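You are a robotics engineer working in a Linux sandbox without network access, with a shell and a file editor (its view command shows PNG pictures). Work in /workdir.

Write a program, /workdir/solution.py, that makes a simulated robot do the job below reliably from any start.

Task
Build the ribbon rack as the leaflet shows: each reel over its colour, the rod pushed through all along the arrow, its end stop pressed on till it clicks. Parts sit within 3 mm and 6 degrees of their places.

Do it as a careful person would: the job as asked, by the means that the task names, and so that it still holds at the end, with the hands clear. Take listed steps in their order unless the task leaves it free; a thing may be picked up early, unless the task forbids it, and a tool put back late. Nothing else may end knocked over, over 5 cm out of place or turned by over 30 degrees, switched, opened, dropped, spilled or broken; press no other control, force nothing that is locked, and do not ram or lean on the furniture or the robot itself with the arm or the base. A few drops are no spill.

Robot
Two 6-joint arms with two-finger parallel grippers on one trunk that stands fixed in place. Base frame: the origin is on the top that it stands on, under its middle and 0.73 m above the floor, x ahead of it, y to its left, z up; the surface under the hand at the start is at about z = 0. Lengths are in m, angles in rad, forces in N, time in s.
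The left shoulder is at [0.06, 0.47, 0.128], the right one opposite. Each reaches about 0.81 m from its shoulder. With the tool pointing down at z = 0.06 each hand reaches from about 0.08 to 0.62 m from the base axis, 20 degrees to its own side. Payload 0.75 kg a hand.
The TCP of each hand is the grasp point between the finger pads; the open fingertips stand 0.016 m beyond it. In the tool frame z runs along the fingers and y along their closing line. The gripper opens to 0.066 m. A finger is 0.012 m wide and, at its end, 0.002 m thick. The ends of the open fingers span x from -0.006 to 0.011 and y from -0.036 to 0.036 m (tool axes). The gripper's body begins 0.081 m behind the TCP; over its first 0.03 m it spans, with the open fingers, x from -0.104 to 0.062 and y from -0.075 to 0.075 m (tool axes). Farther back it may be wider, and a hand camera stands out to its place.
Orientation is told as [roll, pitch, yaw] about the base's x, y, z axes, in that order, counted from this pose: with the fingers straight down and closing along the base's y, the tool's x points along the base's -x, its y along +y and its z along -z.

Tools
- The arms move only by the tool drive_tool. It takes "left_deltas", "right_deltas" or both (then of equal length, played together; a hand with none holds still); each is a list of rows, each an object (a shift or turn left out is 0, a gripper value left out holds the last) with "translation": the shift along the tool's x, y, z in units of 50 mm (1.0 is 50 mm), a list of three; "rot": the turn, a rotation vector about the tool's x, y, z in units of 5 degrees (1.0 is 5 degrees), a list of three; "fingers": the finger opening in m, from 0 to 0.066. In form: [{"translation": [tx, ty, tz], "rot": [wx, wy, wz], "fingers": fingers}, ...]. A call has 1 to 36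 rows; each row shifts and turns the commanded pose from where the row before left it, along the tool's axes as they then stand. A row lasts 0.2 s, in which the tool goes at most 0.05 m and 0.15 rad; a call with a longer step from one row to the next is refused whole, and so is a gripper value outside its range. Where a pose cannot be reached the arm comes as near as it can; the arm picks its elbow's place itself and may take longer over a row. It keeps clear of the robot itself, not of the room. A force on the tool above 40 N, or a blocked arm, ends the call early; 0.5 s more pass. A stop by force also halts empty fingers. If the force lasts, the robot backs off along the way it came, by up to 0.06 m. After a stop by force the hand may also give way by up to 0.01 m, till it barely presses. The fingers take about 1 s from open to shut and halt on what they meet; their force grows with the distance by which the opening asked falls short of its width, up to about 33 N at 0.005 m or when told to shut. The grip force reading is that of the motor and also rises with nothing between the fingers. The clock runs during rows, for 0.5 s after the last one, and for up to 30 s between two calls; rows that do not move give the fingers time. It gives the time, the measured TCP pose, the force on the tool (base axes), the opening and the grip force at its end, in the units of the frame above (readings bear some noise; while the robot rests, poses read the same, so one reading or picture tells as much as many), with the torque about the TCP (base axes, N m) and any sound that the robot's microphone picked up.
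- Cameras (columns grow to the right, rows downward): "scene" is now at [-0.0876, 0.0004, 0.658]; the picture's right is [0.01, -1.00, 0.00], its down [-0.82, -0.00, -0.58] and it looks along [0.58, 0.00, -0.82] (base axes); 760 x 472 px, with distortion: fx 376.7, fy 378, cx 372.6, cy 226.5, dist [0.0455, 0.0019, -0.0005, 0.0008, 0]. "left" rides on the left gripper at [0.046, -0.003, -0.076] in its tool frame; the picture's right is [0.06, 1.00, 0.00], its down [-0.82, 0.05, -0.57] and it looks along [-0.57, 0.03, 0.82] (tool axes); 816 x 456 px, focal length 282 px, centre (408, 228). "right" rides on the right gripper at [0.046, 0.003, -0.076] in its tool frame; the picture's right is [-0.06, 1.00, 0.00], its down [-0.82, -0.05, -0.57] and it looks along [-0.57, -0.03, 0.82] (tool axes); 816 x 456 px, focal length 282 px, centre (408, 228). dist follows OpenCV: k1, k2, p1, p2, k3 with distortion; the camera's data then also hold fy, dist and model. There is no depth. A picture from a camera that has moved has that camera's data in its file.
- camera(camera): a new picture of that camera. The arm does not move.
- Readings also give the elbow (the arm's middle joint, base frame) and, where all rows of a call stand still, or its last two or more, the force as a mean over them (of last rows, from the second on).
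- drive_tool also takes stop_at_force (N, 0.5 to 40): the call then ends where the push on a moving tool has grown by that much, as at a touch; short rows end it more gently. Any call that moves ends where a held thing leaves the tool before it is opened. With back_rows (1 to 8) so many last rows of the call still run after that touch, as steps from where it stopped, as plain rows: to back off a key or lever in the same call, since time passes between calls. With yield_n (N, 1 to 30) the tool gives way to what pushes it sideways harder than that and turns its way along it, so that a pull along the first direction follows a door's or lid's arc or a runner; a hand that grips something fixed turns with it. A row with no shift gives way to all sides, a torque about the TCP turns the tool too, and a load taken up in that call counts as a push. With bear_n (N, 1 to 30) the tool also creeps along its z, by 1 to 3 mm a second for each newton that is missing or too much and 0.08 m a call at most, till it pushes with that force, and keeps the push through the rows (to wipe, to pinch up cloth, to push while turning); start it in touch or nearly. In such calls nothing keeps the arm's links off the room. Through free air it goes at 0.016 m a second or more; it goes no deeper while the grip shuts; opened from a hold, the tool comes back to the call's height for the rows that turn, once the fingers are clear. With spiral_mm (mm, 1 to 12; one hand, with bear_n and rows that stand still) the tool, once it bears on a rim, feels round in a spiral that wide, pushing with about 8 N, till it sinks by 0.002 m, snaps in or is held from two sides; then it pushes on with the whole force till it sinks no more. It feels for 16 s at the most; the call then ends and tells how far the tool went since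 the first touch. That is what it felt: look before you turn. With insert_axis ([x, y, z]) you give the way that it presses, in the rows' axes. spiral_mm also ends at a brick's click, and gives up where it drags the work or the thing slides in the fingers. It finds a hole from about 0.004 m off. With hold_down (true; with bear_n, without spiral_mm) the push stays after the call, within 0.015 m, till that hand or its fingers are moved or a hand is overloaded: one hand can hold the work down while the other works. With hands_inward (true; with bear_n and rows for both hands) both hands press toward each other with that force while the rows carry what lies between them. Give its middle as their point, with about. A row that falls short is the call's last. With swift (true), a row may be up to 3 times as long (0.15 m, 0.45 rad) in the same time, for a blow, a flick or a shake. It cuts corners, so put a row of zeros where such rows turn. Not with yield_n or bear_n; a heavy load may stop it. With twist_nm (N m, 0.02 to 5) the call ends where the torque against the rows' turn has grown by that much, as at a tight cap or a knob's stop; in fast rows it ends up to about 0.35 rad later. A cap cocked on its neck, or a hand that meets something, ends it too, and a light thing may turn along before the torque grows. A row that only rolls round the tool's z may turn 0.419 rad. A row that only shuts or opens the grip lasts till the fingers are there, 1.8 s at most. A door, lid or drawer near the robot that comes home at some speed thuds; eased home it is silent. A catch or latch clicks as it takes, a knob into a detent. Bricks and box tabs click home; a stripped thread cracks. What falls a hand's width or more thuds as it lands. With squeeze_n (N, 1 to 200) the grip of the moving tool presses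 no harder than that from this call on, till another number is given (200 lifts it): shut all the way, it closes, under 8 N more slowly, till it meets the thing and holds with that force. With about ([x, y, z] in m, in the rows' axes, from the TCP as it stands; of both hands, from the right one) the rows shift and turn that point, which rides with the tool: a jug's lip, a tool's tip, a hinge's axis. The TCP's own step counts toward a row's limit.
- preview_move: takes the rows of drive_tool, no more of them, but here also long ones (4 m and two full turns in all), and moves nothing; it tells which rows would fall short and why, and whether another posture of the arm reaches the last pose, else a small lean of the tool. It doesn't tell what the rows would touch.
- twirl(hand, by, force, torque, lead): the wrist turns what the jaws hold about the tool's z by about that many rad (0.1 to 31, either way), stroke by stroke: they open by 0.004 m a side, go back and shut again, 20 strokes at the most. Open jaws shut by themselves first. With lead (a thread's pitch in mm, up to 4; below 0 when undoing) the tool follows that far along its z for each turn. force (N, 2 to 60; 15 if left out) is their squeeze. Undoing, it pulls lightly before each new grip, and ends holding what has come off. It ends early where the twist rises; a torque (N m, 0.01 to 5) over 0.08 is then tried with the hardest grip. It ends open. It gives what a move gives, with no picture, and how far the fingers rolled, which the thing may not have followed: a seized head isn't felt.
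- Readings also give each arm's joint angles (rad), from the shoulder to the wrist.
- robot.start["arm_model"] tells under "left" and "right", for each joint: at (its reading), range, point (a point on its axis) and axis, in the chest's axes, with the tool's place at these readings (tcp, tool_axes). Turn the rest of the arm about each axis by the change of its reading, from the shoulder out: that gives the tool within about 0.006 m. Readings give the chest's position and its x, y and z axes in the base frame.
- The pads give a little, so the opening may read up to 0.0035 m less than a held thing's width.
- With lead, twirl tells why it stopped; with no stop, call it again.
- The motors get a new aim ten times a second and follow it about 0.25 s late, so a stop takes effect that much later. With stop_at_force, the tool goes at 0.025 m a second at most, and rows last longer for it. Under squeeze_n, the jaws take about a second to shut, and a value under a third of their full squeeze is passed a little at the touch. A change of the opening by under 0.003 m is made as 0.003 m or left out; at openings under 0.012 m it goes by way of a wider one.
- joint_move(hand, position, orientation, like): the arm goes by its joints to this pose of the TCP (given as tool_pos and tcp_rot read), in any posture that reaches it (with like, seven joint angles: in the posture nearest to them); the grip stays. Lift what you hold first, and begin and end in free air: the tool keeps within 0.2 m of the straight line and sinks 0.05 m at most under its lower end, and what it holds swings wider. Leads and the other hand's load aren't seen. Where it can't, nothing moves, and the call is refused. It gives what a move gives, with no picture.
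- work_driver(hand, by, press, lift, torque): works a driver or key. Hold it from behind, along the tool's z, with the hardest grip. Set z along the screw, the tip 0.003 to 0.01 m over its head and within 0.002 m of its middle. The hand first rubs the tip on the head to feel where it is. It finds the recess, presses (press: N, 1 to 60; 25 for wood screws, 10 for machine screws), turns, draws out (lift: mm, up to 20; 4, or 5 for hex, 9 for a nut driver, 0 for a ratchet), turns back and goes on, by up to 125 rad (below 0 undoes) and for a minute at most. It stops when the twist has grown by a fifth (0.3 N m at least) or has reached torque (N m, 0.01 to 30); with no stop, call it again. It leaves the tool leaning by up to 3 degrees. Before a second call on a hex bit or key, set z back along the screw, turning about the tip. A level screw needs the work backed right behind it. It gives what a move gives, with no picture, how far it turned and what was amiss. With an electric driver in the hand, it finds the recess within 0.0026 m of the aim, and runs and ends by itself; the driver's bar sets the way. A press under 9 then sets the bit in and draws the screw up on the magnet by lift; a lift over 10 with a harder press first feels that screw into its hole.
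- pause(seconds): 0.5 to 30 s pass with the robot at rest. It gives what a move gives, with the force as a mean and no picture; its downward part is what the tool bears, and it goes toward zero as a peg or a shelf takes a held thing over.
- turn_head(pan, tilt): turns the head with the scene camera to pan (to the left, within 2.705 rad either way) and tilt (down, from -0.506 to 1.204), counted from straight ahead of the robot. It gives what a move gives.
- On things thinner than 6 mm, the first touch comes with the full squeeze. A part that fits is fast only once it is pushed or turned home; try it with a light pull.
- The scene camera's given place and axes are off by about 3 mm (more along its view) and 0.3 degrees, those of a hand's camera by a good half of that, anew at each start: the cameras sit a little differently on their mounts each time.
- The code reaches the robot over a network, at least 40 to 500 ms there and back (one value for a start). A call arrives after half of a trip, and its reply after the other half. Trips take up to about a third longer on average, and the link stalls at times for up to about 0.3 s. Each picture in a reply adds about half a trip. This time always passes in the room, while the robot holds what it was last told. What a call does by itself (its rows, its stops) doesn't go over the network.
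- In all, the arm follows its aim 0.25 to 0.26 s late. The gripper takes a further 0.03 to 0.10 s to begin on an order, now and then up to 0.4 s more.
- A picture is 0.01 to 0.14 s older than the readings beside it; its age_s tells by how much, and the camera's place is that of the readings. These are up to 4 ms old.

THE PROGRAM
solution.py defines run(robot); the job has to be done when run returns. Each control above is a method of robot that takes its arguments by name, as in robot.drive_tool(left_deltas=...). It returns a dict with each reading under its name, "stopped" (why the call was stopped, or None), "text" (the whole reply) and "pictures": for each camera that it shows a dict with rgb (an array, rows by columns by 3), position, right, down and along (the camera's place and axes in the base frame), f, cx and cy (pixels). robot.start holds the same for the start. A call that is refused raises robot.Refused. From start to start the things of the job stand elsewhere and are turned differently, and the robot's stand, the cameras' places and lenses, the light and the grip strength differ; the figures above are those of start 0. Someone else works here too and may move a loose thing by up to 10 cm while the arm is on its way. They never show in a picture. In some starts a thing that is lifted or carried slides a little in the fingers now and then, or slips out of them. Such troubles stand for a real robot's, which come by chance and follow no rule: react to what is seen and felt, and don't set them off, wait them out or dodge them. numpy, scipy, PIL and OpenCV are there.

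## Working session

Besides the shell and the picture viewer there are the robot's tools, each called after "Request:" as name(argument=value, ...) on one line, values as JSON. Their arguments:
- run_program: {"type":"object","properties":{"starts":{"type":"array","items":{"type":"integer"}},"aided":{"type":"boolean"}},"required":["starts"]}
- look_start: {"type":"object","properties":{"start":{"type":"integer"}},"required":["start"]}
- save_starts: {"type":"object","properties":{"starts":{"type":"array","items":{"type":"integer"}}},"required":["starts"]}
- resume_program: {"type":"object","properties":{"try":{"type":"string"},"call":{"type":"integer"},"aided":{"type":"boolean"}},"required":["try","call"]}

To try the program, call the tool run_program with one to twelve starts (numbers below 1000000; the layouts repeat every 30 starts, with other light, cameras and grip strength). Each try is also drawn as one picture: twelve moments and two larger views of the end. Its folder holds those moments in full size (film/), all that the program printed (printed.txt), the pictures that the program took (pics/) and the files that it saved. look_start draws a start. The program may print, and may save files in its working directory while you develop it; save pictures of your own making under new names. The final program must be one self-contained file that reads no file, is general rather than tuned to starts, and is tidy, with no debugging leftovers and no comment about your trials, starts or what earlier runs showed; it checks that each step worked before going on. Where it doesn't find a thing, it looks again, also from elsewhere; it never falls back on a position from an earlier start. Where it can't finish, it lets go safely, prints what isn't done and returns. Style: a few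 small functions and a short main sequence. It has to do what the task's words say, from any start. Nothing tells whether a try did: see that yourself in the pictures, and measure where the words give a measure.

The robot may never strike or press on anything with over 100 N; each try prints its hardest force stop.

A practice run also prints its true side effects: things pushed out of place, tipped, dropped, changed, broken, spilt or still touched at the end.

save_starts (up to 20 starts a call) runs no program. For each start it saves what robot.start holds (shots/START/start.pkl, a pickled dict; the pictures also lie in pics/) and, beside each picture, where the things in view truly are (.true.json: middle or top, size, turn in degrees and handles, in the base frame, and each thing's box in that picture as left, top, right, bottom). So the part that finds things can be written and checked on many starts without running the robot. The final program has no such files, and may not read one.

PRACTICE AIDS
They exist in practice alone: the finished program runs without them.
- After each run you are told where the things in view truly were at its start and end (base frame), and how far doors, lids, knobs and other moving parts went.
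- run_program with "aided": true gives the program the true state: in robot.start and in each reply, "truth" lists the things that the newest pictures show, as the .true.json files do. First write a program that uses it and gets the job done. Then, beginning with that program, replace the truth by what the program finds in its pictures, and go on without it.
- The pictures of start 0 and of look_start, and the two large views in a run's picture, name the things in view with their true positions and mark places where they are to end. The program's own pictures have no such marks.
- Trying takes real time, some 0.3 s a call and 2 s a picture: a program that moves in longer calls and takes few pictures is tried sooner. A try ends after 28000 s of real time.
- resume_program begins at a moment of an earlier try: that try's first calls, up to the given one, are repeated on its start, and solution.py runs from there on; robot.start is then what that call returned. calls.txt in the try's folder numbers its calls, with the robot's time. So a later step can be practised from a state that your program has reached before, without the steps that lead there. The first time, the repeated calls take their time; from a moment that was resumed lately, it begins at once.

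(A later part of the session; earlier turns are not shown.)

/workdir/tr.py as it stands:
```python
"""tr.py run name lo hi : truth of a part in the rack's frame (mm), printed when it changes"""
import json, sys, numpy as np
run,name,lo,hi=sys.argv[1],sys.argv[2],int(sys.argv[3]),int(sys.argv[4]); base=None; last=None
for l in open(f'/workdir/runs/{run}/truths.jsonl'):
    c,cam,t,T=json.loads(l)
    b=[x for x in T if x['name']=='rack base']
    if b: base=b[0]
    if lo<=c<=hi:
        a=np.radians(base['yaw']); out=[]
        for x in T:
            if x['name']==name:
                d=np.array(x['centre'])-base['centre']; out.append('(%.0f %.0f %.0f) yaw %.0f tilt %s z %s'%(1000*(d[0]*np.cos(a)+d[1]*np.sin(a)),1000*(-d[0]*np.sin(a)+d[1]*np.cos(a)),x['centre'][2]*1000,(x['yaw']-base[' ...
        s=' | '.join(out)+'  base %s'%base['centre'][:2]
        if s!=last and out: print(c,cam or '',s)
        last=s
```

```bash
cd /workdir; python3 tq.py 058_start67 rod | cut -c1-210
```

```text
SAVED threading the rod after call 573 time 1086.10
 WAY right 7.84 5.45 0.00 9.80 [2.0, 19.0, 127.0, 24.0, 75.0, -90.0] [13.0, 31.0, 86.0, 18.0, 64.0, -96.0] 
 ALONG [-135.4 3.1 -5.2 -0.7 2.3 0.4] [263.6  15.7  55.8] 595    T(268 17 53) yaw 84 tilt 93
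 ALONG [-114.4 3.8 -7.6 -0.5 3.4 0.4] [242.4  15.1  55.8] 597    T(249 17 53) yaw 83 tilt 94
 PUSH 4.00 [-0.4 0.2 0.0 -0.0 -0.0 -0.0] [-224.8 -0.3 3.5 0.0 1.4 -0.2] [-8.2 -2.6  0.7] 
 PUSH 12.00 [0.1 -0.0 0.0 0.0 -0.0 -0.0] [-221.1 -1.2 2.4 -0.1 1.6 -0.3] [-4.6 -3.2 -0.1] 
 PUSH 20.00 [-0.1 -0.1 0.0 0.0 0.0 0.0] [-220.2 -3.3 0.6 -0.3 2.6 -0.9] [-8.9 -7.2  0.4] 
 ALONG [-92.0 -6.5 -7.1 -0.7 3.0 -0.6] [220.1  23.2  55.5] 610    T(227 22 54) yaw 88 tilt 92
TROUBLE threading the rod the rod is not seen between the fingers 
SAVED threading the rod trouble1 after call 612 time 1159.20
 ALONG [-135.9 1.1 1.6 -0.3 0.2 -0.2] [264.2  16.3  57.9] 625    T(272 17 54) yaw 86 tilt 93
 ALONG [-114.7 -0.9 -8.2 0.0 5.1 -0.4] [242.5  17.9  58.9] 627    T(252 19 54) yaw 82 tilt 96
 ALONG [-114.7 -0.1 -5.6 -0.1 2.2 -0.0] [242.9  18.1  55.1] 629    T(254 20 50) yaw 85 tilt 93
 PUSH 4.00 [-0.2 -0.1 0.0 0.0 -0.0 -0.1] [-225.3 -0.1 2.7 -0.1 1.5 0.5] [-8.8 -2.3  0.6] 
 PUSH 12.00 [-0.1 0.0 0.0 0.0 -0.0 -0.0] [-217.4 -0.8 1.9 -0.1 2.0 -0.1] [-5.4 -2.4  0.5] 
 PUSH 20.00 [0.1 0.1 0.0 0.0 -0.0 -0.0] [-214.8 -2.0 1.3 -0.2 2.3 -0.2] [-8.3 -6.   0.2] 
 ALONG [-87.7 -2.5 -9.2 -0.2 3.3 0.0] [215.8  20.6  54. ] 642    T(229 21 52) yaw 86 tilt 93
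 PUSH 34.03 [0.2 0.0 0.0 0.0 -0.0 0.0] [-212.0 -4.9 -1.6 -0.5 3.3 -1.1] [-3.9 -8.6  0.7] 
 PUSH 1.96 [0.0 -0.0 0.0 0.0 -0.0 -0.0] [-226.7 0.4 1.6 0.1 2.5 -0.0] [10.9  3.6 -3. ] 
 PUSH 20.29 [-0.1 -0.0 0.0 0.0 -0.0 0.0] [-213.2 -2.0 -0.2 -0.4 3.3 0.4] [-8.8 -5.6 -0.5] 
 PUSH 38.29 [0.0 0.1 0.0 0.0 -0.0 -0.0] [-211.4 -5.3 -1.5 -0.3 3.8 -1.1] [ -7.4 -11.2   0.6] 
 PUSH 2.59 [-0.2 -0.1 0.0 0.0 -0.0 0.0] [-226.7 0.8 -0.1 -0.1 3.1 0.1] [11.6  3.9 -4. ] 
 PUSH 20.31 [-0.0 0.0 0.0 0.0 -0.0 -0.0] [-212.9 -0.2 -1.0 -0.4 3.3 -0.1] [-8.5 -5.5  0.4] 
 PUSH 38.31 [0.0 -0.0 0.0 0.0 -0.0 0.0] [-210.9 -4.8 -1.7 -0.5 4.1 -0.7] [ -7.2 -10.7   1.1] 
 PUSH 3.09 [0.0 0.1 0.0 0.0 -0.0 -0.0] [-224.6 1.6 0.0 -0.0 3.4 0.1] [11.   3.8 -4.4] 
 PUSH 22.36 [-0.1 -0.0 0.0 0.0 -0.0 -0.0] [-212.4 -0.2 -0.8 -0.5 3.7 0.1] [-7.1 -5.8  0.8] 
 PUSH 40.36 [0.1 -0.1 0.0 0.0 -0.0 0.0] [-210.3 -4.7 -2.6 -0.5 4.4 -0.6] [ -8.  -12.2   1.2] 
 PUSH 3.68 [-0.1 -0.0 0.0 0.0 -0.0 -0.0] [-224.6 1.2 0.4 -0.0 3.4 0.2] [10.7  3.9 -3.9] 
 PUSH 22.39 [0.0 -0.0 0.0 0.0 -0.0 0.0] [-211.9 0.2 -1.0 -0.4 3.8 -0.2] [-8.7 -5.6  0.9] 
 PUSH 40.39 [-0.1 0.1 0.0 0.0 -0.0 -0.0] [-209.9 -3.1 -2.2 -0.6 4.5 -0.8] [ -7.5 -11.    0.7] 
 PUSH 4.06 [0.0 -0.0 0.0 0.0 -0.0 0.0] [-223.3 3.1 -0.2 -0.0 3.7 0.1] [10.9  3.3 -4. ] 
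TROUBLE threading the rod the rod does not go through 
SAVED threading the rod trouble2 after call 672 time 1279.60
 ALONG [-134.8 2.7 12.5 -0.5 -2.3 0.2] [263.   15.8  63.3] 685    T(277 16 60) yaw -89 tilt 90
 ALONG [-113.6 3.8 -7.3 0.1 4.0 0.1] [241.6  14.3  57.3] 687    T(259 14 56) yaw 82 tilt 95
 ALONG [-112.6 0.2 -2.2 -0.7 2.2 0.1] [240.8  18.   58.5] 689    T(261 17 57) yaw 83 tilt 94
 PUSH 4.00 [0.1 0.2 0.0 0.0 -0.0 -0.2] [-223.5 0.5 3.2 -0.1 1.3 0.3] [-6.6 -2.   0.5] 
 PUSH 12.00 [0.0 -0.0 0.0 0.0 -0.0 0.0] [-216.2 0.8 2.7 -0.1 1.7 0.2] [-8.2 -2.5  0. ] 
 PUSH 20.00 [0.0 0.1 0.0 0.0 -0.0 -0.0] [-208.8 0.5 1.0 -0.1 2.2 0.2] [-7.3 -3.  -0.1] 
 ALONG [-83.8 0.8 -8.0 0.2 4.3 0.2] [211.7  17.7  57.4] 702    T(233 17 57) yaw 83 tilt 94
 PUSH 38.06 [-0.2 -0.2 0.0 0.0 -0.0 0.0] [-204.4 -1.9 -1.9 0.2 3.4 -0.0] [-9.5 -9.7  0.2] 
 PUSH 56.06 [-4.1 1.5 0.0 0.0 -0.0 0.8] [-203.7 -1.0 -1.7 -0.0 3.7 -1.5] [ -8.7 -13.5   0.5] 
 PUSH 10.28 [0.0 0.0 0.0 0.0 -0.0 0.0] [-218.8 6.3 -1.5 0.7 2.6 -0.3] [10.6  3.4 -3.4] 
 PUSH 28.21 [-0.1 -0.1 0.0 0.0 -0.0 0.0] [-199.9 1.3 0.6 -0.1 2.8 0.2] [-7.  -4.4 -1.5] 
 PUSH 46.21 [-0.1 -0.1 0.0 0.0 -0.0 0.0] [-183.1 1.4 -0.5 0.1 3.0 -0.0] [-8.6 -5.1 -1.3] 
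 PUSH 64.21 [0.0 0.1 0.0 0.0 -0.0 -0.0] [-164.1 1.5 -0.1 -0.1 3.0 0.0] [-9.5 -4.4 -1.3] 
 PUSH 82.21 [-0.0 0.1 0.0 0.0 -0.0 -0.0] [-146.3 2.1 -0.6 -0.2 3.1 0.0] [-8.6 -4.8 -1.6] 
 PUSH 100.21 [0.0 0.0 0.0 0.0 -0.0 0.0] [-129.4 0.6 -0.9 -0.3 3.0 0.0] [-8.9 -6.3 -1.2] 
 PUSH 118.21 [0.4 0.2 0.0 0.0 -0.0 -0.1] [-110.3 0.3 -0.6 -0.4 3.0 0.1] [-9.  -6.3 -0.4] 
 PUSH 136.21 [0.1 0.0 0.0 0.0 -0.0 0.0] [-94.6 -0.1 -0.9 -0.4 2.8 0.1] [-9.8 -7.8  0.4] 
 PUSH 150.00 [-0.5 -0.1 0.0 0.0 -0.0 0.0] [-80.5 -0.2 -0.7 -0.1 2.8 0.0] [-9.7 -6.9  0.7] 
SAVED pushing the rod home after call 728 time 1388.50
 WAY right 16.00 0.00 0.00 21.60 [18.0, 34.0, 85.0, 34.0, 62.0, -100.0] [28.0, 37.0, 81.0, 34.0, 58.0, -90.0] 
TROUBLE pushing the rod home the rod is not where it was 
SAVED pushing the rod home trouble1 after call 738 time 1397.30
 WAY right 16.00 0.00 0.00 21.60 [18.0, 34.0, 85.0, 34.0, 62.0, -100.0] [28.0, 37.0, 80.0, 34.0, 59.0, -90.0] 
 PUSH 144.27 [0.2 -0.2 0.0 0.0 -0.0 0.0] [-86.3 -1.2 -2.6 0.1 1.9 -0.3] [-5.4 -2.5  0.2] 
 PUSH 162.27 [-0.1 0.0 0.0 0.0 -0.0 -0.0] [-68.5 -1.2 -1.4 -0.1 2.1 -0.2] [-8.4 -4.9 -0.8] 
 PUSH 180.27 [-0.0 0.0 0.0 0.0 -0.0 0.0] [-51.1 -0.8 -2.2 -0.1 2.0 -0.3] [-7.6 -4.1 -0.2] 
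 PUSH 198.27 [-0.2 0.3 0.0 0.0 -0.0 -0.1] [-33.9 -1.1 -2.0 -0.1 1.9 -0.0] [-8.5 -5.8  1. ] 
 PUSH 216.27 [0.1 -0.1 0.0 0.0 -0.0 -0.0] [-17.3 -2.0 -2.7 -0.4 1.8 0.2] [-9.1 -6.5  2.7] 
 PUSH 221.27 [-0.1 0.0 0.0 0.0 -0.0 0.0] [-11.2 -1.8 -3.0 -0.3 1.9 -0.1] [-8.4 -6.   1.3] 
 PUSH 226.27 [-0.1 -0.0 0.0 0.0 -0.0 -0.0] [-8.4 -2.2 -2.9 -0.4 1.8 0.2] [-11.   -8.6   2.8] 
 PUSH 231.27 [0.1 0.0 0.0 0.0 -0.0 -0.0] [-1.5 -2.2 -2.6 -0.1 1.7 0.0] [-8.6 -6.2  1.3] 
 PUSH 236.27 [0.2 0.2 0.0 0.0 -0.0 0.0] [4.3 -1.4 -2.7 0.1 1.7 -0.2] [-8.  -6.6  1. ] 
 PUSH 241.27 [0.1 0.2 0.0 0.0 -0.0 -0.1] [6.1 -1.9 -2.5 -0.1 1.7 0.1] [-12.  -10.3   3. ] 
 PUSH 246.27 [-0.3 0.1 0.0 0.0 -0.0 0.1] [6.9 -2.5 -2.6 -0.1 2.0 0.2] [-15.8 -14.6   4.9] 
 PUSH 251.00 [-0.4 0.4 0.0 0.0 -0.0 0.2] [7.9 -3.7 -2.4 -0.3 2.1 0.1] [-14.8 -16.2   6.5] 
```

```bash
cd /workdir; for r in 058_start66 058_start68 057_start72 056_start72; do echo $r; python3 tq.py $r rod | grep -v "PUSH [1-9][0-9][0-9]" | cut -c1-150 | head -42; done
```

```text
058_start66
SAVED threading the rod after call 603 time 1070.80
 WAY right 10.55 5.45 0.00 9.80 [-8.0, 22.0, 121.0, 11.0, 81.0, -100.0] [15.0, 6.0, 120.0, 20.0, 50.0, -81.0] 
 ALONG [-134.9 10.8 -10.9 0.5 5.1 2.5] [262.6  12.6  56.1] 626    T(273 15 59) yaw 85 tilt 95
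 ALONG [-117.5 5.4 -9.9 1.0 3.8 0.6] [245.5  13.9  54.2] 628    T(255 16 56) yaw 86 tilt 93
 PUSH 4.00 [0.2 0.3 -0.0 -0.0 0.0 0.1] [-224.4 0.3 3.3 -0.1 1.3 -0.3] [-6.7 -3.5 -1.4] 
 PUSH 12.00 [-0.1 -0.0 -0.0 0.0 0.0 -0.0] [-217.1 0.5 1.6 -0.0 1.7 0.3] [-6.2 -2.7  0.7] 
 PUSH 20.00 [0.0 0.1 -0.0 0.0 0.0 -0.0] [-208.9 0.6 1.2 -0.0 2.2 0.3] [-6.6 -2.3 -0.3] 
 ALONG [-83.3 -0.1 3.4 0.3 0.6 0.5] [211.6  19.3  60.7] 639    T(221 21 60) yaw 88 tilt 92
 PUSH 38.21 [0.1 -0.1 -0.0 0.0 0.0 -0.0] [-190.0 -0.1 0.5 0.0 2.4 -0.0] [-6.4 -4.2  0.4] 
 PUSH 56.21 [-0.0 0.1 -0.0 -0.0 0.0 -0.0] [-172.3 0.2 -0.3 0.0 2.4 0.1] [-7.2 -3.8  0.6] 
 PUSH 74.21 [0.1 -0.0 -0.0 0.0 0.0 0.0] [-155.6 -0.4 -1.3 -0.1 2.3 0.1] [-7.2 -4.4  1.1] 
 PUSH 92.21 [-0.1 -0.0 -0.0 0.0 0.0 0.0] [-136.6 -0.2 -0.5 -0.0 2.1 -0.0] [-6.3 -5.8 -1.3] 
SAVED pushing the rod home after call 659 time 1159.00
 WAY right 16.00 0.00 0.00 21.60 [22.0, 12.0, 118.0, 40.0, 43.0, -90.0] [34.0, 19.0, 109.0, 38.0, 39.0, -77.0] 
058_start68
SAVED threading the rod after call 610 time 1327.10
 WAY right 13.25 2.75 0.00 9.80 [35.0, -1.0, 138.0, 30.0, 50.0, -78.0] [15.0, 23.0, 97.0, 19.0, 59.0, -91.0] 
 ALONG [-141.3 5.5 -17.5 -0.4 5.1 0.1] [269.1  12.6  49.5] 636    T(278 15 52) yaw 64 tilt 93
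 ALONG [-120.1 3.2 -5.1 0.2 2.3 -0.6] [248.3  13.5  55.9] 638    T(257 16 56) yaw 73 tilt 91
 ALONG [-121.1 2.8 -10.1 0.3 3.1 -0.2] [249.2  14.8  52.5] 640    T(258 17 54) yaw 54 tilt 93
 PUSH 4.00 [-0.7 0.1 -0.0 -0.0 -0.0 -0.1] [-228.2 -0.4 3.1 0.1 1.2 -0.2] [-7.5 -3.2 -0.4] 
 PUSH 12.00 [-0.1 0.1 0.0 -0.0 -0.0 0.0] [-218.2 -0.7 1.6 0.1 1.3 -0.2] [-3.8 -2.1  1.1] 
 PUSH 20.00 [0.1 -0.0 0.0 -0.0 -0.0 0.0] [-210.2 -0.8 -0.1 0.2 1.9 -0.3] [-8.6 -3.5 -1.2] 
 ALONG [-85.1 -0.3 -1.8 0.1 1.3 0.1] [213.4  18.5  57. ] 651    T(222 20 58) yaw 75 tilt 91
 PUSH 36.41 [-0.1 -0.0 -0.0 -0.0 -0.0 0.0] [-193.1 -1.6 0.0 -0.1 2.5 -0.3] [-8.7 -3.6 -1.8] 
 PUSH 54.41 [-0.1 -0.0 -0.0 -0.0 -0.0 0.0] [-175.0 -1.2 -0.8 0.1 2.5 -0.4] [-8.7 -5.1 -0.5] 
 PUSH 72.41 [0.0 0.0 -0.0 -0.0 -0.0 -0.0] [-161.1 -0.4 -1.7 0.2 2.8 -0.4] [-7.8 -6.1 -1.8] 
 PUSH 90.41 [-0.2 0.3 0.0 -0.0 -0.0 -0.1] [-158.8 -7.4 -4.4 0.4 3.2 -0.7] [ -9.  -13.6  -2. ] 
 PUSH 55.25 [0.0 0.1 0.0 -0.0 -0.0 -0.0] [-175.2 3.5 -3.0 0.6 2.3 -0.2] [ 9.9  5.7 -2.7] 
 PUSH 71.75 [0.0 -0.0 0.0 -0.0 -0.0 -0.0] [-160.9 -0.7 -2.4 0.2 2.5 -0.2] [-9.  -6.9  0.2] 
 PUSH 89.75 [0.0 -0.0 0.0 -0.0 -0.0 0.0] [-158.2 -6.9 -5.4 0.4 3.5 -1.0] [-10.4 -13.5  -0.7] 
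 PUSH 55.80 [-0.1 0.0 0.0 -0.0 -0.0 0.0] [-173.7 3.5 -3.4 0.5 2.5 0.2] [10.   5.4 -2.4] 
 PUSH 73.30 [0.1 -0.3 -0.0 -0.0 -0.0 0.0] [-160.5 -1.5 -3.0 0.3 2.8 -0.0] [-9.6 -6.9 -0.9] 
 PUSH 91.30 [-0.0 -0.1 -0.0 -0.0 -0.0 0.0] [-157.7 -9.0 -5.1 0.5 3.6 -1.1] [ -9.6 -13.5   0.1] 
 PUSH 56.27 [-0.0 -0.0 -0.0 -0.0 -0.0 0.0] [-173.1 3.4 -4.0 0.6 2.7 0.1] [ 9.7  5.6 -3.5] 
 PUSH 73.94 [-0.0 0.0 -0.0 -0.0 -0.0 0.0] [-159.6 -2.2 -4.0 0.3 3.2 -0.3] [-8.6 -6.5 -1.5] 
 PUSH 91.94 [-0.0 -0.1 -0.0 -0.0 -0.0 0.0] [-157.0 -8.6 -6.2 0.4 4.0 -1.3] [-10.  -13.1  -0.7] 
 PUSH 57.02 [0.0 0.1 -0.0 -0.0 -0.0 -0.0] [-173.8 3.0 -4.4 0.6 2.9 -0.1] [10.7  6.3 -1.5] 
 PUSH 73.25 [-0.0 -0.1 -0.0 -0.0 -0.0 0.0] [-159.2 -1.4 -4.5 0.4 3.5 -0.1] [-8.8 -6.8 -1. ] 
 PUSH 91.25 [0.1 0.0 -0.0 -0.0 -0.0 -0.0] [-156.5 -8.3 -6.6 0.5 4.1 -1.2] [ -9.4 -14.6  -0.6] 
 PUSH 57.48 [0.0 0.2 -0.0 -0.0 -0.0 -0.0] [-172.1 2.8 -5.1 0.6 3.2 0.1] [11.1  5.8 -1.4] 
TROUBLE threading the rod the rod does not go through 
SAVED threading the rod trouble1 after call 687 time 1483.30
 ALONG [-141.1 6.2 -12.8 0.7 3.7 -0.8] [269.1  10.1  51.3] 700    T(281 11 55) yaw 88 tilt 90
 ALONG [-140.8 18.2 -14.3 1.0 3.4 -0.6] [268.8  -1.4  49. ] 702    T(281 2 53) yaw -90 tilt 90
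 ALONG [-143.2 -8.5 -8.0 -0.1 3.7 0.3] [271.3  27.3  55.9] 704    T(284 30 59) yaw 89 tilt 90
 ALONG [-140.2 15.9 -9.5 0.2 3.6 -0.8] [268.3   0.3  54.2] 706    T(280 3 58) yaw 89 tilt 90
 ALONG [-141.1 -9.6 -7.5 -0.5 3.0 0.1] [269.2  27.9  55.1] 708    T(281 30 59) yaw -89 tilt 90
 ALONG [-140.7 17.5 -9.9 0.2 3.8 -0.6] [268.7  -0.8  54.3] 710    T(281 1 58) yaw 87 tilt 90
 ALONG [-140.2 -9.0 -7.3 -0.2 3.6 -0.2] [268.2  26.6  56.5] 712    T(280 29 60) yaw 89 tilt 90
 ALONG [-140.6 15.4 -9.2 0.2 3.4 -0.5] [268.6   1.6  54.1] 714    T(280 4 58) yaw 89 tilt 90
TROUBLE threading the rod the first hole is not found 
SAVED threading the rod trouble2 after call 714 time 1560.40
 ALONG [-140.7 -2.4 6.0 -0.3 -1.4 -1.0] [268.9  18.1  58.8] 727    T(280 19 61) yaw 89 tilt 90
 ALONG [-119.6 2.3 -10.3 -0.1 4.1 -0.1] [247.6  15.5  54.5] 729    T(258 16 59) yaw 66 tilt 95
 ALONG [-119.0 2.6 -7.7 0.2 3.4 -0.1] [247.1  15.2  55.6] 731    T(257 15 60) yaw 68 tilt 94
 PUSH 4.00 [1.1 0.3 0.0 0.0 0.0 0.0] [-223.6 -0.7 3.5 -0.2 1.2 -0.1] [-8.3 -3.3 -0.6] 
057_start72
SAVED threading the rod after call 648 time 1396.00
 WAY right 11.50 4.50 2.63 9.80 [60.0, 30.0, 107.0, -9.0, 89.0, 151.0] [42.0, 23.0, 91.0, 50.0, 51.0, -86.0] 
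 WAY left 16.00 0.00 0.00 9.80 [-56.0, 24.0, 87.0, -20.0, 40.0, 36.0] [-29.0, 8.0, 122.0, -43.0, 36.0, 83.0] 
 ALONG [-137.3 9.8 -6.8 -0.2 -0.6 1.2] [265.6  10.8  47.7] 696    T(268 9 48) yaw -83 tilt 89
 ALONG [-114.5 -2.9 -13.8 0.1 2.9 -0.2] [242.6  20.4  48.5] 698    T(245 19 49) yaw 60 tilt 93
 ALONG [-110.5 0.1 -0.0 -0.1 1.2 -0.1] [238.8  17.7  58.5] 707    T(243 16 59) yaw 77 tilt 91
 PUSH 4.00 [0.3 -0.1 -0.0 -0.0 0.0 0.1] [-224.7 1.0 2.1 -0.1 1.1 -0.3] [-5.4  5.6  1.2] 
 PUSH 12.00 [-0.7 -0.1 0.0 0.0 -0.0 0.1] [-217.0 1.0 3.0 0.0 1.6 0.1] [-5.7  5.   0.7] 
 PUSH 20.00 [-0.1 -0.0 0.0 0.0 -0.0 -0.0] [-207.8 0.7 2.1 0.0 1.6 0.2] [-4.7  5.7  1. ] 
 ALONG [-81.7 1.0 0.5 0.0 1.0 0.2] [210.   17.5  58.5] 714    T(212 17 59) yaw 77 tilt 91
 PUSH 39.79 [0.1 -0.0 0.0 0.0 -0.0 0.0] [-188.8 1.6 0.8 0.0 2.1 0.1] [-5.5  4.9 -0.4] 
 PUSH 57.79 [-0.0 -0.1 0.0 0.0 -0.0 0.0] [-170.8 2.1 -0.2 0.1 2.5 0.1] [-6.2  6.  -0.2] 
 PUSH 75.79 [-0.1 0.1 -0.0 0.0 -0.0 0.0] [-153.5 0.8 -0.1 0.1 2.5 0.3] [-5.5  6.5  0.6] 
 PUSH 93.79 [0.8 0.1 -0.0 -0.0 0.0 -0.1] [-134.7 2.1 0.7 0.2 2.5 0.3] [-6.5  7.6 -0.9] 
SAVED pushing the rod home after call 734 time 1588.70
 WAY left 16.00 0.00 0.00 21.60 [-41.0, 18.0, 110.0, -35.0, 33.0, 65.0] [-48.0, 28.0, 94.0, -28.0, 34.0, 51.0] 
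056_start72
```

```bash
cd /workdir; python3 tr.py 058_start67 'reel rod' 573 612; sed -n '/SAVED threading the rod after/,/TROUBLE/p' runs/058_start67/log.txt | grep -v "back\|forth" | cut -c1-140; ls runs/058_start67/pics | sed -n 1,400p | tail -n +150 | head -30 | tr '\n' ' '
```

```text
573 left (247 -234 25) yaw 72 tilt 90 z [0.012, 0.038]  base [0.394, -0.045]
588  (247 -235 40) yaw 71 tilt 90 z [0.026, 0.054]  base [0.394, -0.045]
589  (248 -240 121) yaw 69 tilt 89 z [0.106, 0.135]  base [0.394, -0.045]
590  (278 16 70) yaw -91 tilt 91 z [0.054, 0.087]  base [0.394, -0.045]
591  (278 16 69) yaw -91 tilt 91 z [0.053, 0.086]  base [0.394, -0.045]
592  (278 16 68) yaw -91 tilt 91 z [0.052, 0.084]  base [0.394, -0.045]
594  (268 17 53) yaw -96 tilt 93 z [0.031, 0.075]  base [0.394, -0.045]
595 right (268 17 53) yaw -96 tilt 93 z [0.03, 0.075]  base [0.394, -0.045]
596  (248 17 53) yaw -97 tilt 94 z [0.029, 0.076]  base [0.394, -0.045]
597 right (249 17 53) yaw -97 tilt 94 z [0.029, 0.076]  base [0.394, -0.045]
598  (247 16 65) yaw -92 tilt 91 z [0.048, 0.082]  base [0.394, -0.045]
599  (245 20 58) yaw -92 tilt 91 z [0.041, 0.075]  base [0.394, -0.045]
600  (246 15 66) yaw -92 tilt 91 z [0.048, 0.083]  base [0.394, -0.045]
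601  (244 19 56) yaw -93 tilt 91 z [0.038, 0.074]  base [0.394, -0.045]
602  (245 20 65) yaw -92 tilt 91 z [0.048, 0.083]  base [0.394, -0.045]
603  (245 20 55) yaw -93 tilt 91 z [0.037, 0.073]  base [0.394, -0.045]
604  (232 20 55) yaw -94 tilt 92 z [0.036, 0.075]  base [0.394, -0.045]
606  (229 21 55) yaw -94 tilt 92 z [0.036, 0.073]  base [0.394, -0.045]
608  (228 22 54) yaw -92 tilt 92 z [0.035, 0.073]  base [0.394, -0.045]
609 left (227 22 54) yaw -92 tilt 92 z [0.035, 0.073]  base [0.394, -0.045]
610 right (227 22 54) yaw -92 tilt 92 z [0.036, 0.073]  base [0.394, -0.045]
611  (228 23 54) yaw -92 tilt 92 z [0.036, 0.073]  base [0.394, -0.045]
612  (282 16 59) yaw -92 tilt 91 z [0.042, 0.077]  base [0.394, -0.045]
SAVED threading the rod after call 573 time 1086.10
 WAY right 7.84 5.45 0.00 9.80 [2.0, 19.0, 127.0, 24.0, 75.0, -90.0] [13.0, 31.0, 86.0, 18.0, 64.0, -96.0]
  sight right rod tray 0.50 267 [-9.4 -9.9 9.8 1.9 1.4 3.3]
  sight right rod tray 0.51 374 [0.0 -0.5 -1.0 0.1 -0.1 -0.3]
  measure right rod 0.68 186 [-0.0 0.0 0.0 0.0 -0.1 0.0]
  [d065_pick call 582]
   settle 0 [-0.8 -1.4 0.5 -0.5 -0.4 -0.3]
  at part [-0.7 0.3 -0.1 -0.1 -0.3 0.2]
  hold 8.10 [0.6 0.0 0.8 0.0 0.2 0.0]
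  sight left base 0.68 1018 [0.9 3.2 4.5 0.4 0.7 -0.1]
  sight right base 0.47 127 [0.5 -1.9 -2.6 -0.3 -0.5 0.2]
  measure right rod 0.39 223 [-0.0 -0.1 1.7 0.0 -1.0 -0.1]
  [d066_along call 595]
 ALONG [-135.4 3.1 -5.2 -0.7 2.3 0.4] [263.6  15.7  55.8] 595
  sight right base 0.45 151 [1.6 0.2 0.8 -0.3 -0.4 0.2]
  measure right rod 0.43 217 [0.0 -0.0 -0.0 -0.0 0.2 -0.0]
  [d067_along call 597]
 ALONG [-114.4 3.8 -7.6 -0.5 3.4 0.4] [242.4  15.1  55.8] 597
   settle 0 [0.7 0.8 3.9 -0.3 -0.7 0.3]
   settle 1 [1.4 1.7 0.9 -0.3 -0.3 0.1]
   settle 2 [0.4 1.1 0.5 0.2 -0.2 0.3]
  measure left base 0.82 326 [-0.4 0.2 0.0 -0.0 -0.0 -0.0]
 PUSH 4.00 [-0.4 0.2 0.0 -0.0 -0.0 -0.0] [-224.8 -0.3 3.5 0.0 1.4 -0.2] [-8.2 -2.6  0.7]
  measure left base 0.84 321 [0.1 -0.0 0.0 0.0 -0.0 -0.0]
 PUSH 12.00 [0.1 -0.0 0.0 0.0 -0.0 -0.0] [-221.1 -1.2 2.4 -0.1 1.6 -0.3] [-4.6 -3.2 -0.1]
  measure left base 0.83 319 [-0.1 -0.1 0.0 0.0 0.0 0.0]
 PUSH 20.00 [-0.1 -0.1 0.0 0.0 0.0 0.0] [-220.2 -3.3 0.6 -0.3 2.6 -0.9] [-8.9 -7.2  0.4]
  sight right base 0.51 149 [1.9 1.7 -0.8 -0.3 -0.3 0.4]
  measure right rod 0.23 197 [-0.0 -0.1 2.0 -0.0 6.2 0.2]
  [d068_along call 610]
 ALONG [-92.0 -6.5 -7.1 -0.7 3.0 -0.6] [220.1  23.2  55.5] 610
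TROUBLE threading the rod the rod is not seen between the fingers
458_left.png 462_left.json 462_left.png 469_right.json 469_right.png 471_right.json 471_right.png 482_right.json 482_right.png 484_right.json 484_right.png 490_right.json 490_right.png 494_right.json 494_right.png 501_left.json 501_left.png 503_left.json 503_left.png 513_left.json 513_left.png 515_left.json 515_left.png 525_left.json 525_left.png 529_left.json 529_left.png 537_right.json 537_right.png 539_right.json 
```

```bash
cd /workdir; R=runs/058_start67; ls $R/pics | grep -E "^(59|60|61)" | tr '\n' ' '; python3 mont.py $R/d066_along.jpg $R/d067_along.jpg $R/d068_along.jpg -c 3 -s 2.5 -k 300 60 520 456 -o v/a.png; python3 mont.py $R/pics/605_left.png $R/pics/609_left.png runs/058_start66/pics/634_left.png runs/058_start68/pics/646_left.png -c 2 -o v/b.png || ls runs/058_start66/pics | grep ^63
```

```text
592_left.json 592_left.png 598_left.json 598_left.png 600_left.json 600_left.png 610_left.json 610_left.png 612_left.json 612_left.png 618_left.json 618_left.png 630_left.json
630_left.png
632_left.json
632_left.png[ WARN:0@0.024] global loadsave.cpp:275 findDecoder imread_('runs/058_start67/pics/605_left.png'): can't open/read file: check file path/integrity
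Traceback (most recent call last):
  File "/workdir/mont.py", line 26, in <module>
    a = p.parse_args(); mont(a.files, a.c, a.s, a.o, a.k, a.r)
                        ~~~~^^^^^^^^^^^^^^^^^^^^^^^^^^^^^^^^^^
  File "/workdir/mont.py", line 14, in mont
    a = cv2.resize(a, None, fx=scale, fy=scale, interpolation=cv2.INTER_CUBIC if scale > 1 else cv2.INTER_AREA)
cv2.error: OpenCV(4.12.0) /io/opencv/modules/imgproc/src/resize.cpp:4208: error: (-215:Assertion failed) !ssize.empty() in function 'resize'
```

View /workdir/v/a.png

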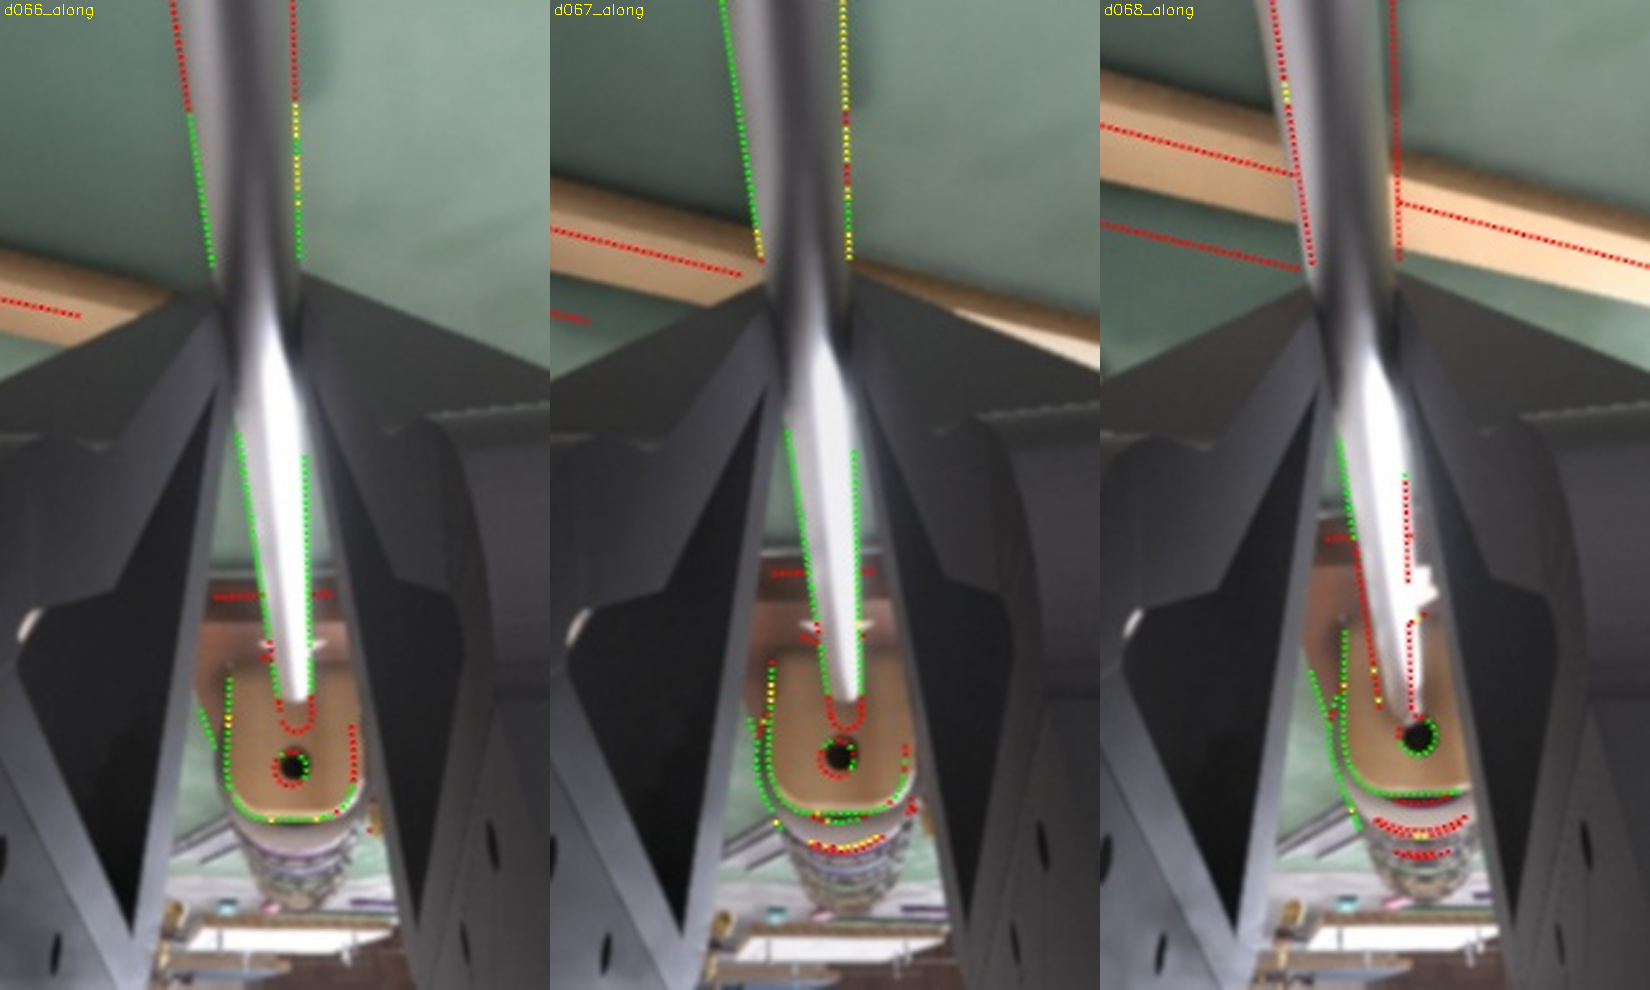

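View /workdir/v/b.png

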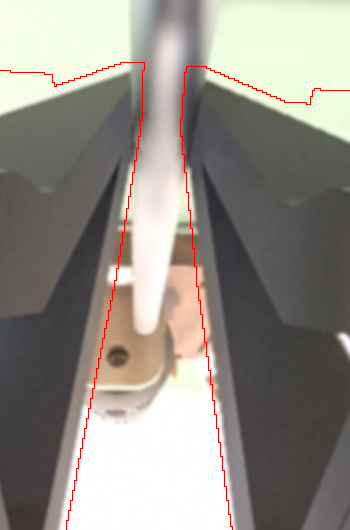

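```bash
cd /workdir; for r in 058_start67 058_start66 058_start68 057_start72; do grep -n "camera" runs/$r/calls.txt | awk -F: '{print $2}' | head -0; ls runs/$r/pics | grep png | awk -F_ '$1>590 && $1<720' | tr '\n' ' '; echo; done; sed -n 590,600p runs/058_start67/calls.txt | cut -c1-150
```

```text
592_left.png 598_left.png 600_left.png 610_left.png 612_left.png 618_left.png 622_left.png 629_right.png 631_right.png 643_left.png 645_right.png 647_right.png 655_left.png 657_left.png 659_left.png 660_right.png 670_scene.png 673_left.png 675_right.png 677_right.png 679_right.png 687_left.png 689_left.png 691_left.png 692_right.png 694_left.png 697_left.png 699_left.png 701_left.png 703_left.png 705_left.png 707_left.png 709_left.png 711_left.png 713_left.png 715_left.png 717_left.png 719_left.png 
607_left.png 611_left.png 617_left.png 619_left.png 630_left.png 632_left.png 649_left.png 653_left.png 661_right.png 663_right.png 674_left.png 677_right.png 679_right.png 685_left.png 687_left.png 689_left.png 690_right.png 692_left.png 694_left.png 696_left.png 698_left.png 700_left.png 702_left.png 704_left.png 706_left.png 712_left.png 718_right.png 
598_right.png 602_right.png 610_left.png 612_left.png 621_left.png 623_left.png 629_left.png 633_left.png 639_left.png 642_left.png 652_left.png 654_left.png 660_left.png 664_left.png 671_right.png 673_right.png 689_left.png 691_right.png 693_right.png 695_right.png 701_left.png 703_left.png 705_left.png 706_right.png 708_left.png 710_left.png 712_left.png 715_left.png 717_left.png 719_left.png 
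705_left.png 713_right.png 715_right.png 
590 1119.4 s drive_tool
591 1120.6 s drive_tool
592 1127.2 s drive_tool
593 1127.2 s camera
594 1130.2 s drive_tool
595 1130.3 s camera
596 1133.2 s drive_tool
597 1133.3 s camera
598 1137.4 s drive_tool
599 1139.1 s drive_tool
600 1140.5 s drive_tool
```

```bash
cd /workdir; python3 mont.py runs/058_start67/pics/643_left.png runs/058_start67/pics/655_left.png runs/058_start66/pics/674_left.png runs/058_start66/pics/685_left.png runs/058_start68/pics/689_left.png runs/058_start68/pics/701_left.png -c 2 -o v/b.png
```

```text
(no output)
```

View /workdir/v/b.png

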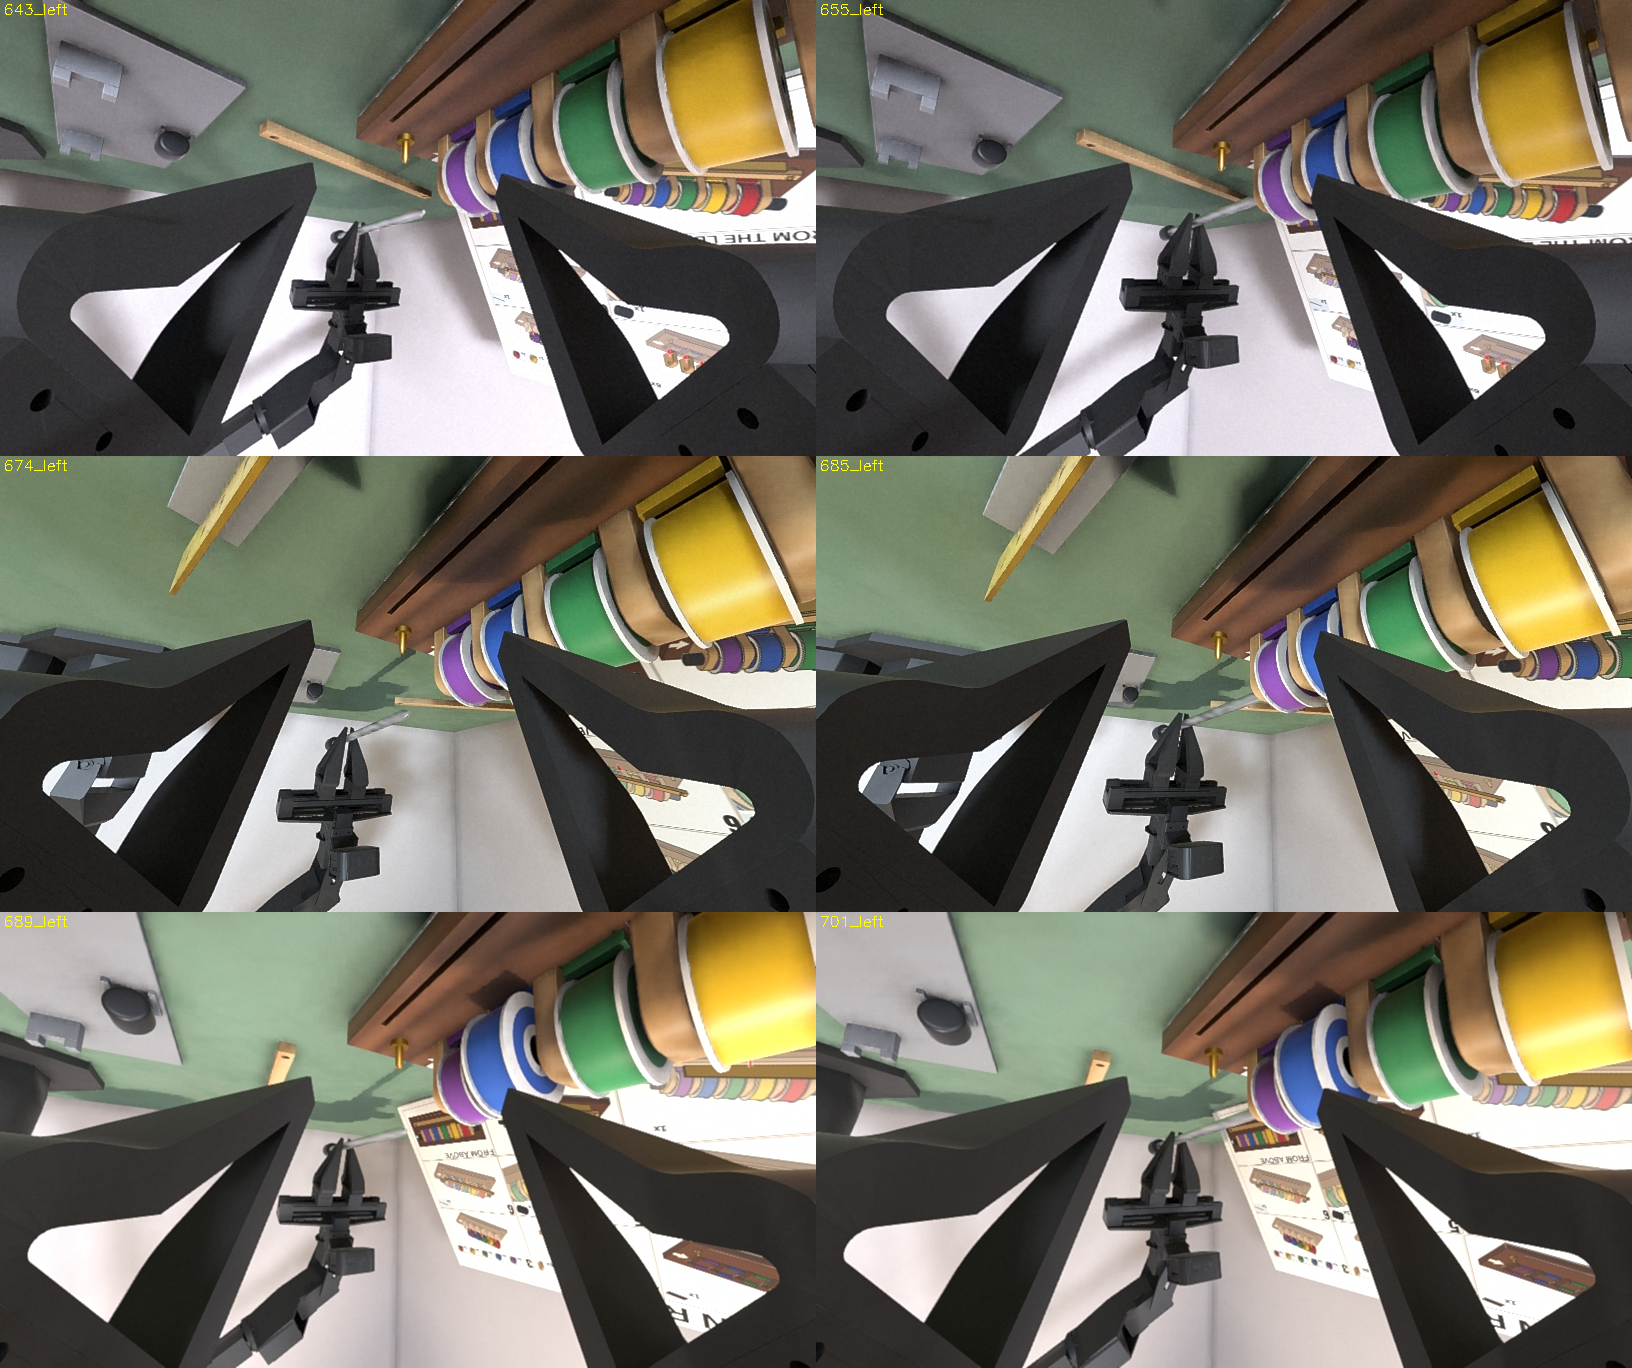

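```bash
cd /workdir; grep -B3 "SEATED .* reel" runs/058_start6[4678]/log.txt | grep "measure" | awk '{print $(NF-7)}' | sort -n | tr '\n' ' '; echo; python3 tr.py 058_start68 'blue ribbon reel' 480 2000 | head; P=$(for r in 058_start67 058_start66 058_start68 ; do sed -n '/SAVED threading the rod after/,$p' runs/$r/log.txt | grep -o "d[0-9]*_pick" | head -1 | sed "s|^|runs/$r/|; s|$|.jpg|"; done); S=$(sed -n '/SEATED blue reel True \[0.7/,$p' runs/058_start68/log.txt | grep -o "d[0-9]*_seated" | head -1); python3 mont.py $P runs/058_start68/$S.jpg -c 2 -o v/a.png
```

```text
0.32 0.63 0.65 0.67 0.68 0.70 0.73 0.73 0.75 0.75 0.76 0.80 0.80 0.81 0.81 0.82 0.82 0.82 0.84 0.84 0.85 0.86 0.86 0.89 0.89 0.90 0.90 0.91 0.92 0.93 0.97 
480  (41 -5 128) yaw 90 tilt 90 z [0.088, 0.168]  base [0.371, -0.037]
481  (39 -5 137) yaw 90 tilt 89 z [0.097, 0.177]  base [0.371, -0.037]
482  (40 -3 127) yaw 90 tilt 90 z [0.087, 0.167]  base [0.371, -0.037]
483  (41 -2 80) yaw 89 tilt 90 z [0.04, 0.12]  base [0.371, -0.037]
485  (40 -1 56) yaw 87 tilt 90 z [0.016, 0.096]  base [0.371, -0.037]
486  (40 -1 56) yaw 87 tilt 90 z [0.016, 0.097]  base [0.371, -0.037]
654  (39 -1 56) yaw 91 tilt 90 z [0.016, 0.097]  base [0.371, -0.037]
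656  (35 -1 57) yaw 93 tilt 95 z [0.016, 0.098]  base [0.371, -0.037]
657 left (35 -1 57) yaw 94 tilt 95 z [0.016, 0.098]  base [0.371, -0.037]
658  (32 -0 58) yaw 96 tilt 98 z [0.016, 0.099]  base [0.371, -0.037]
```

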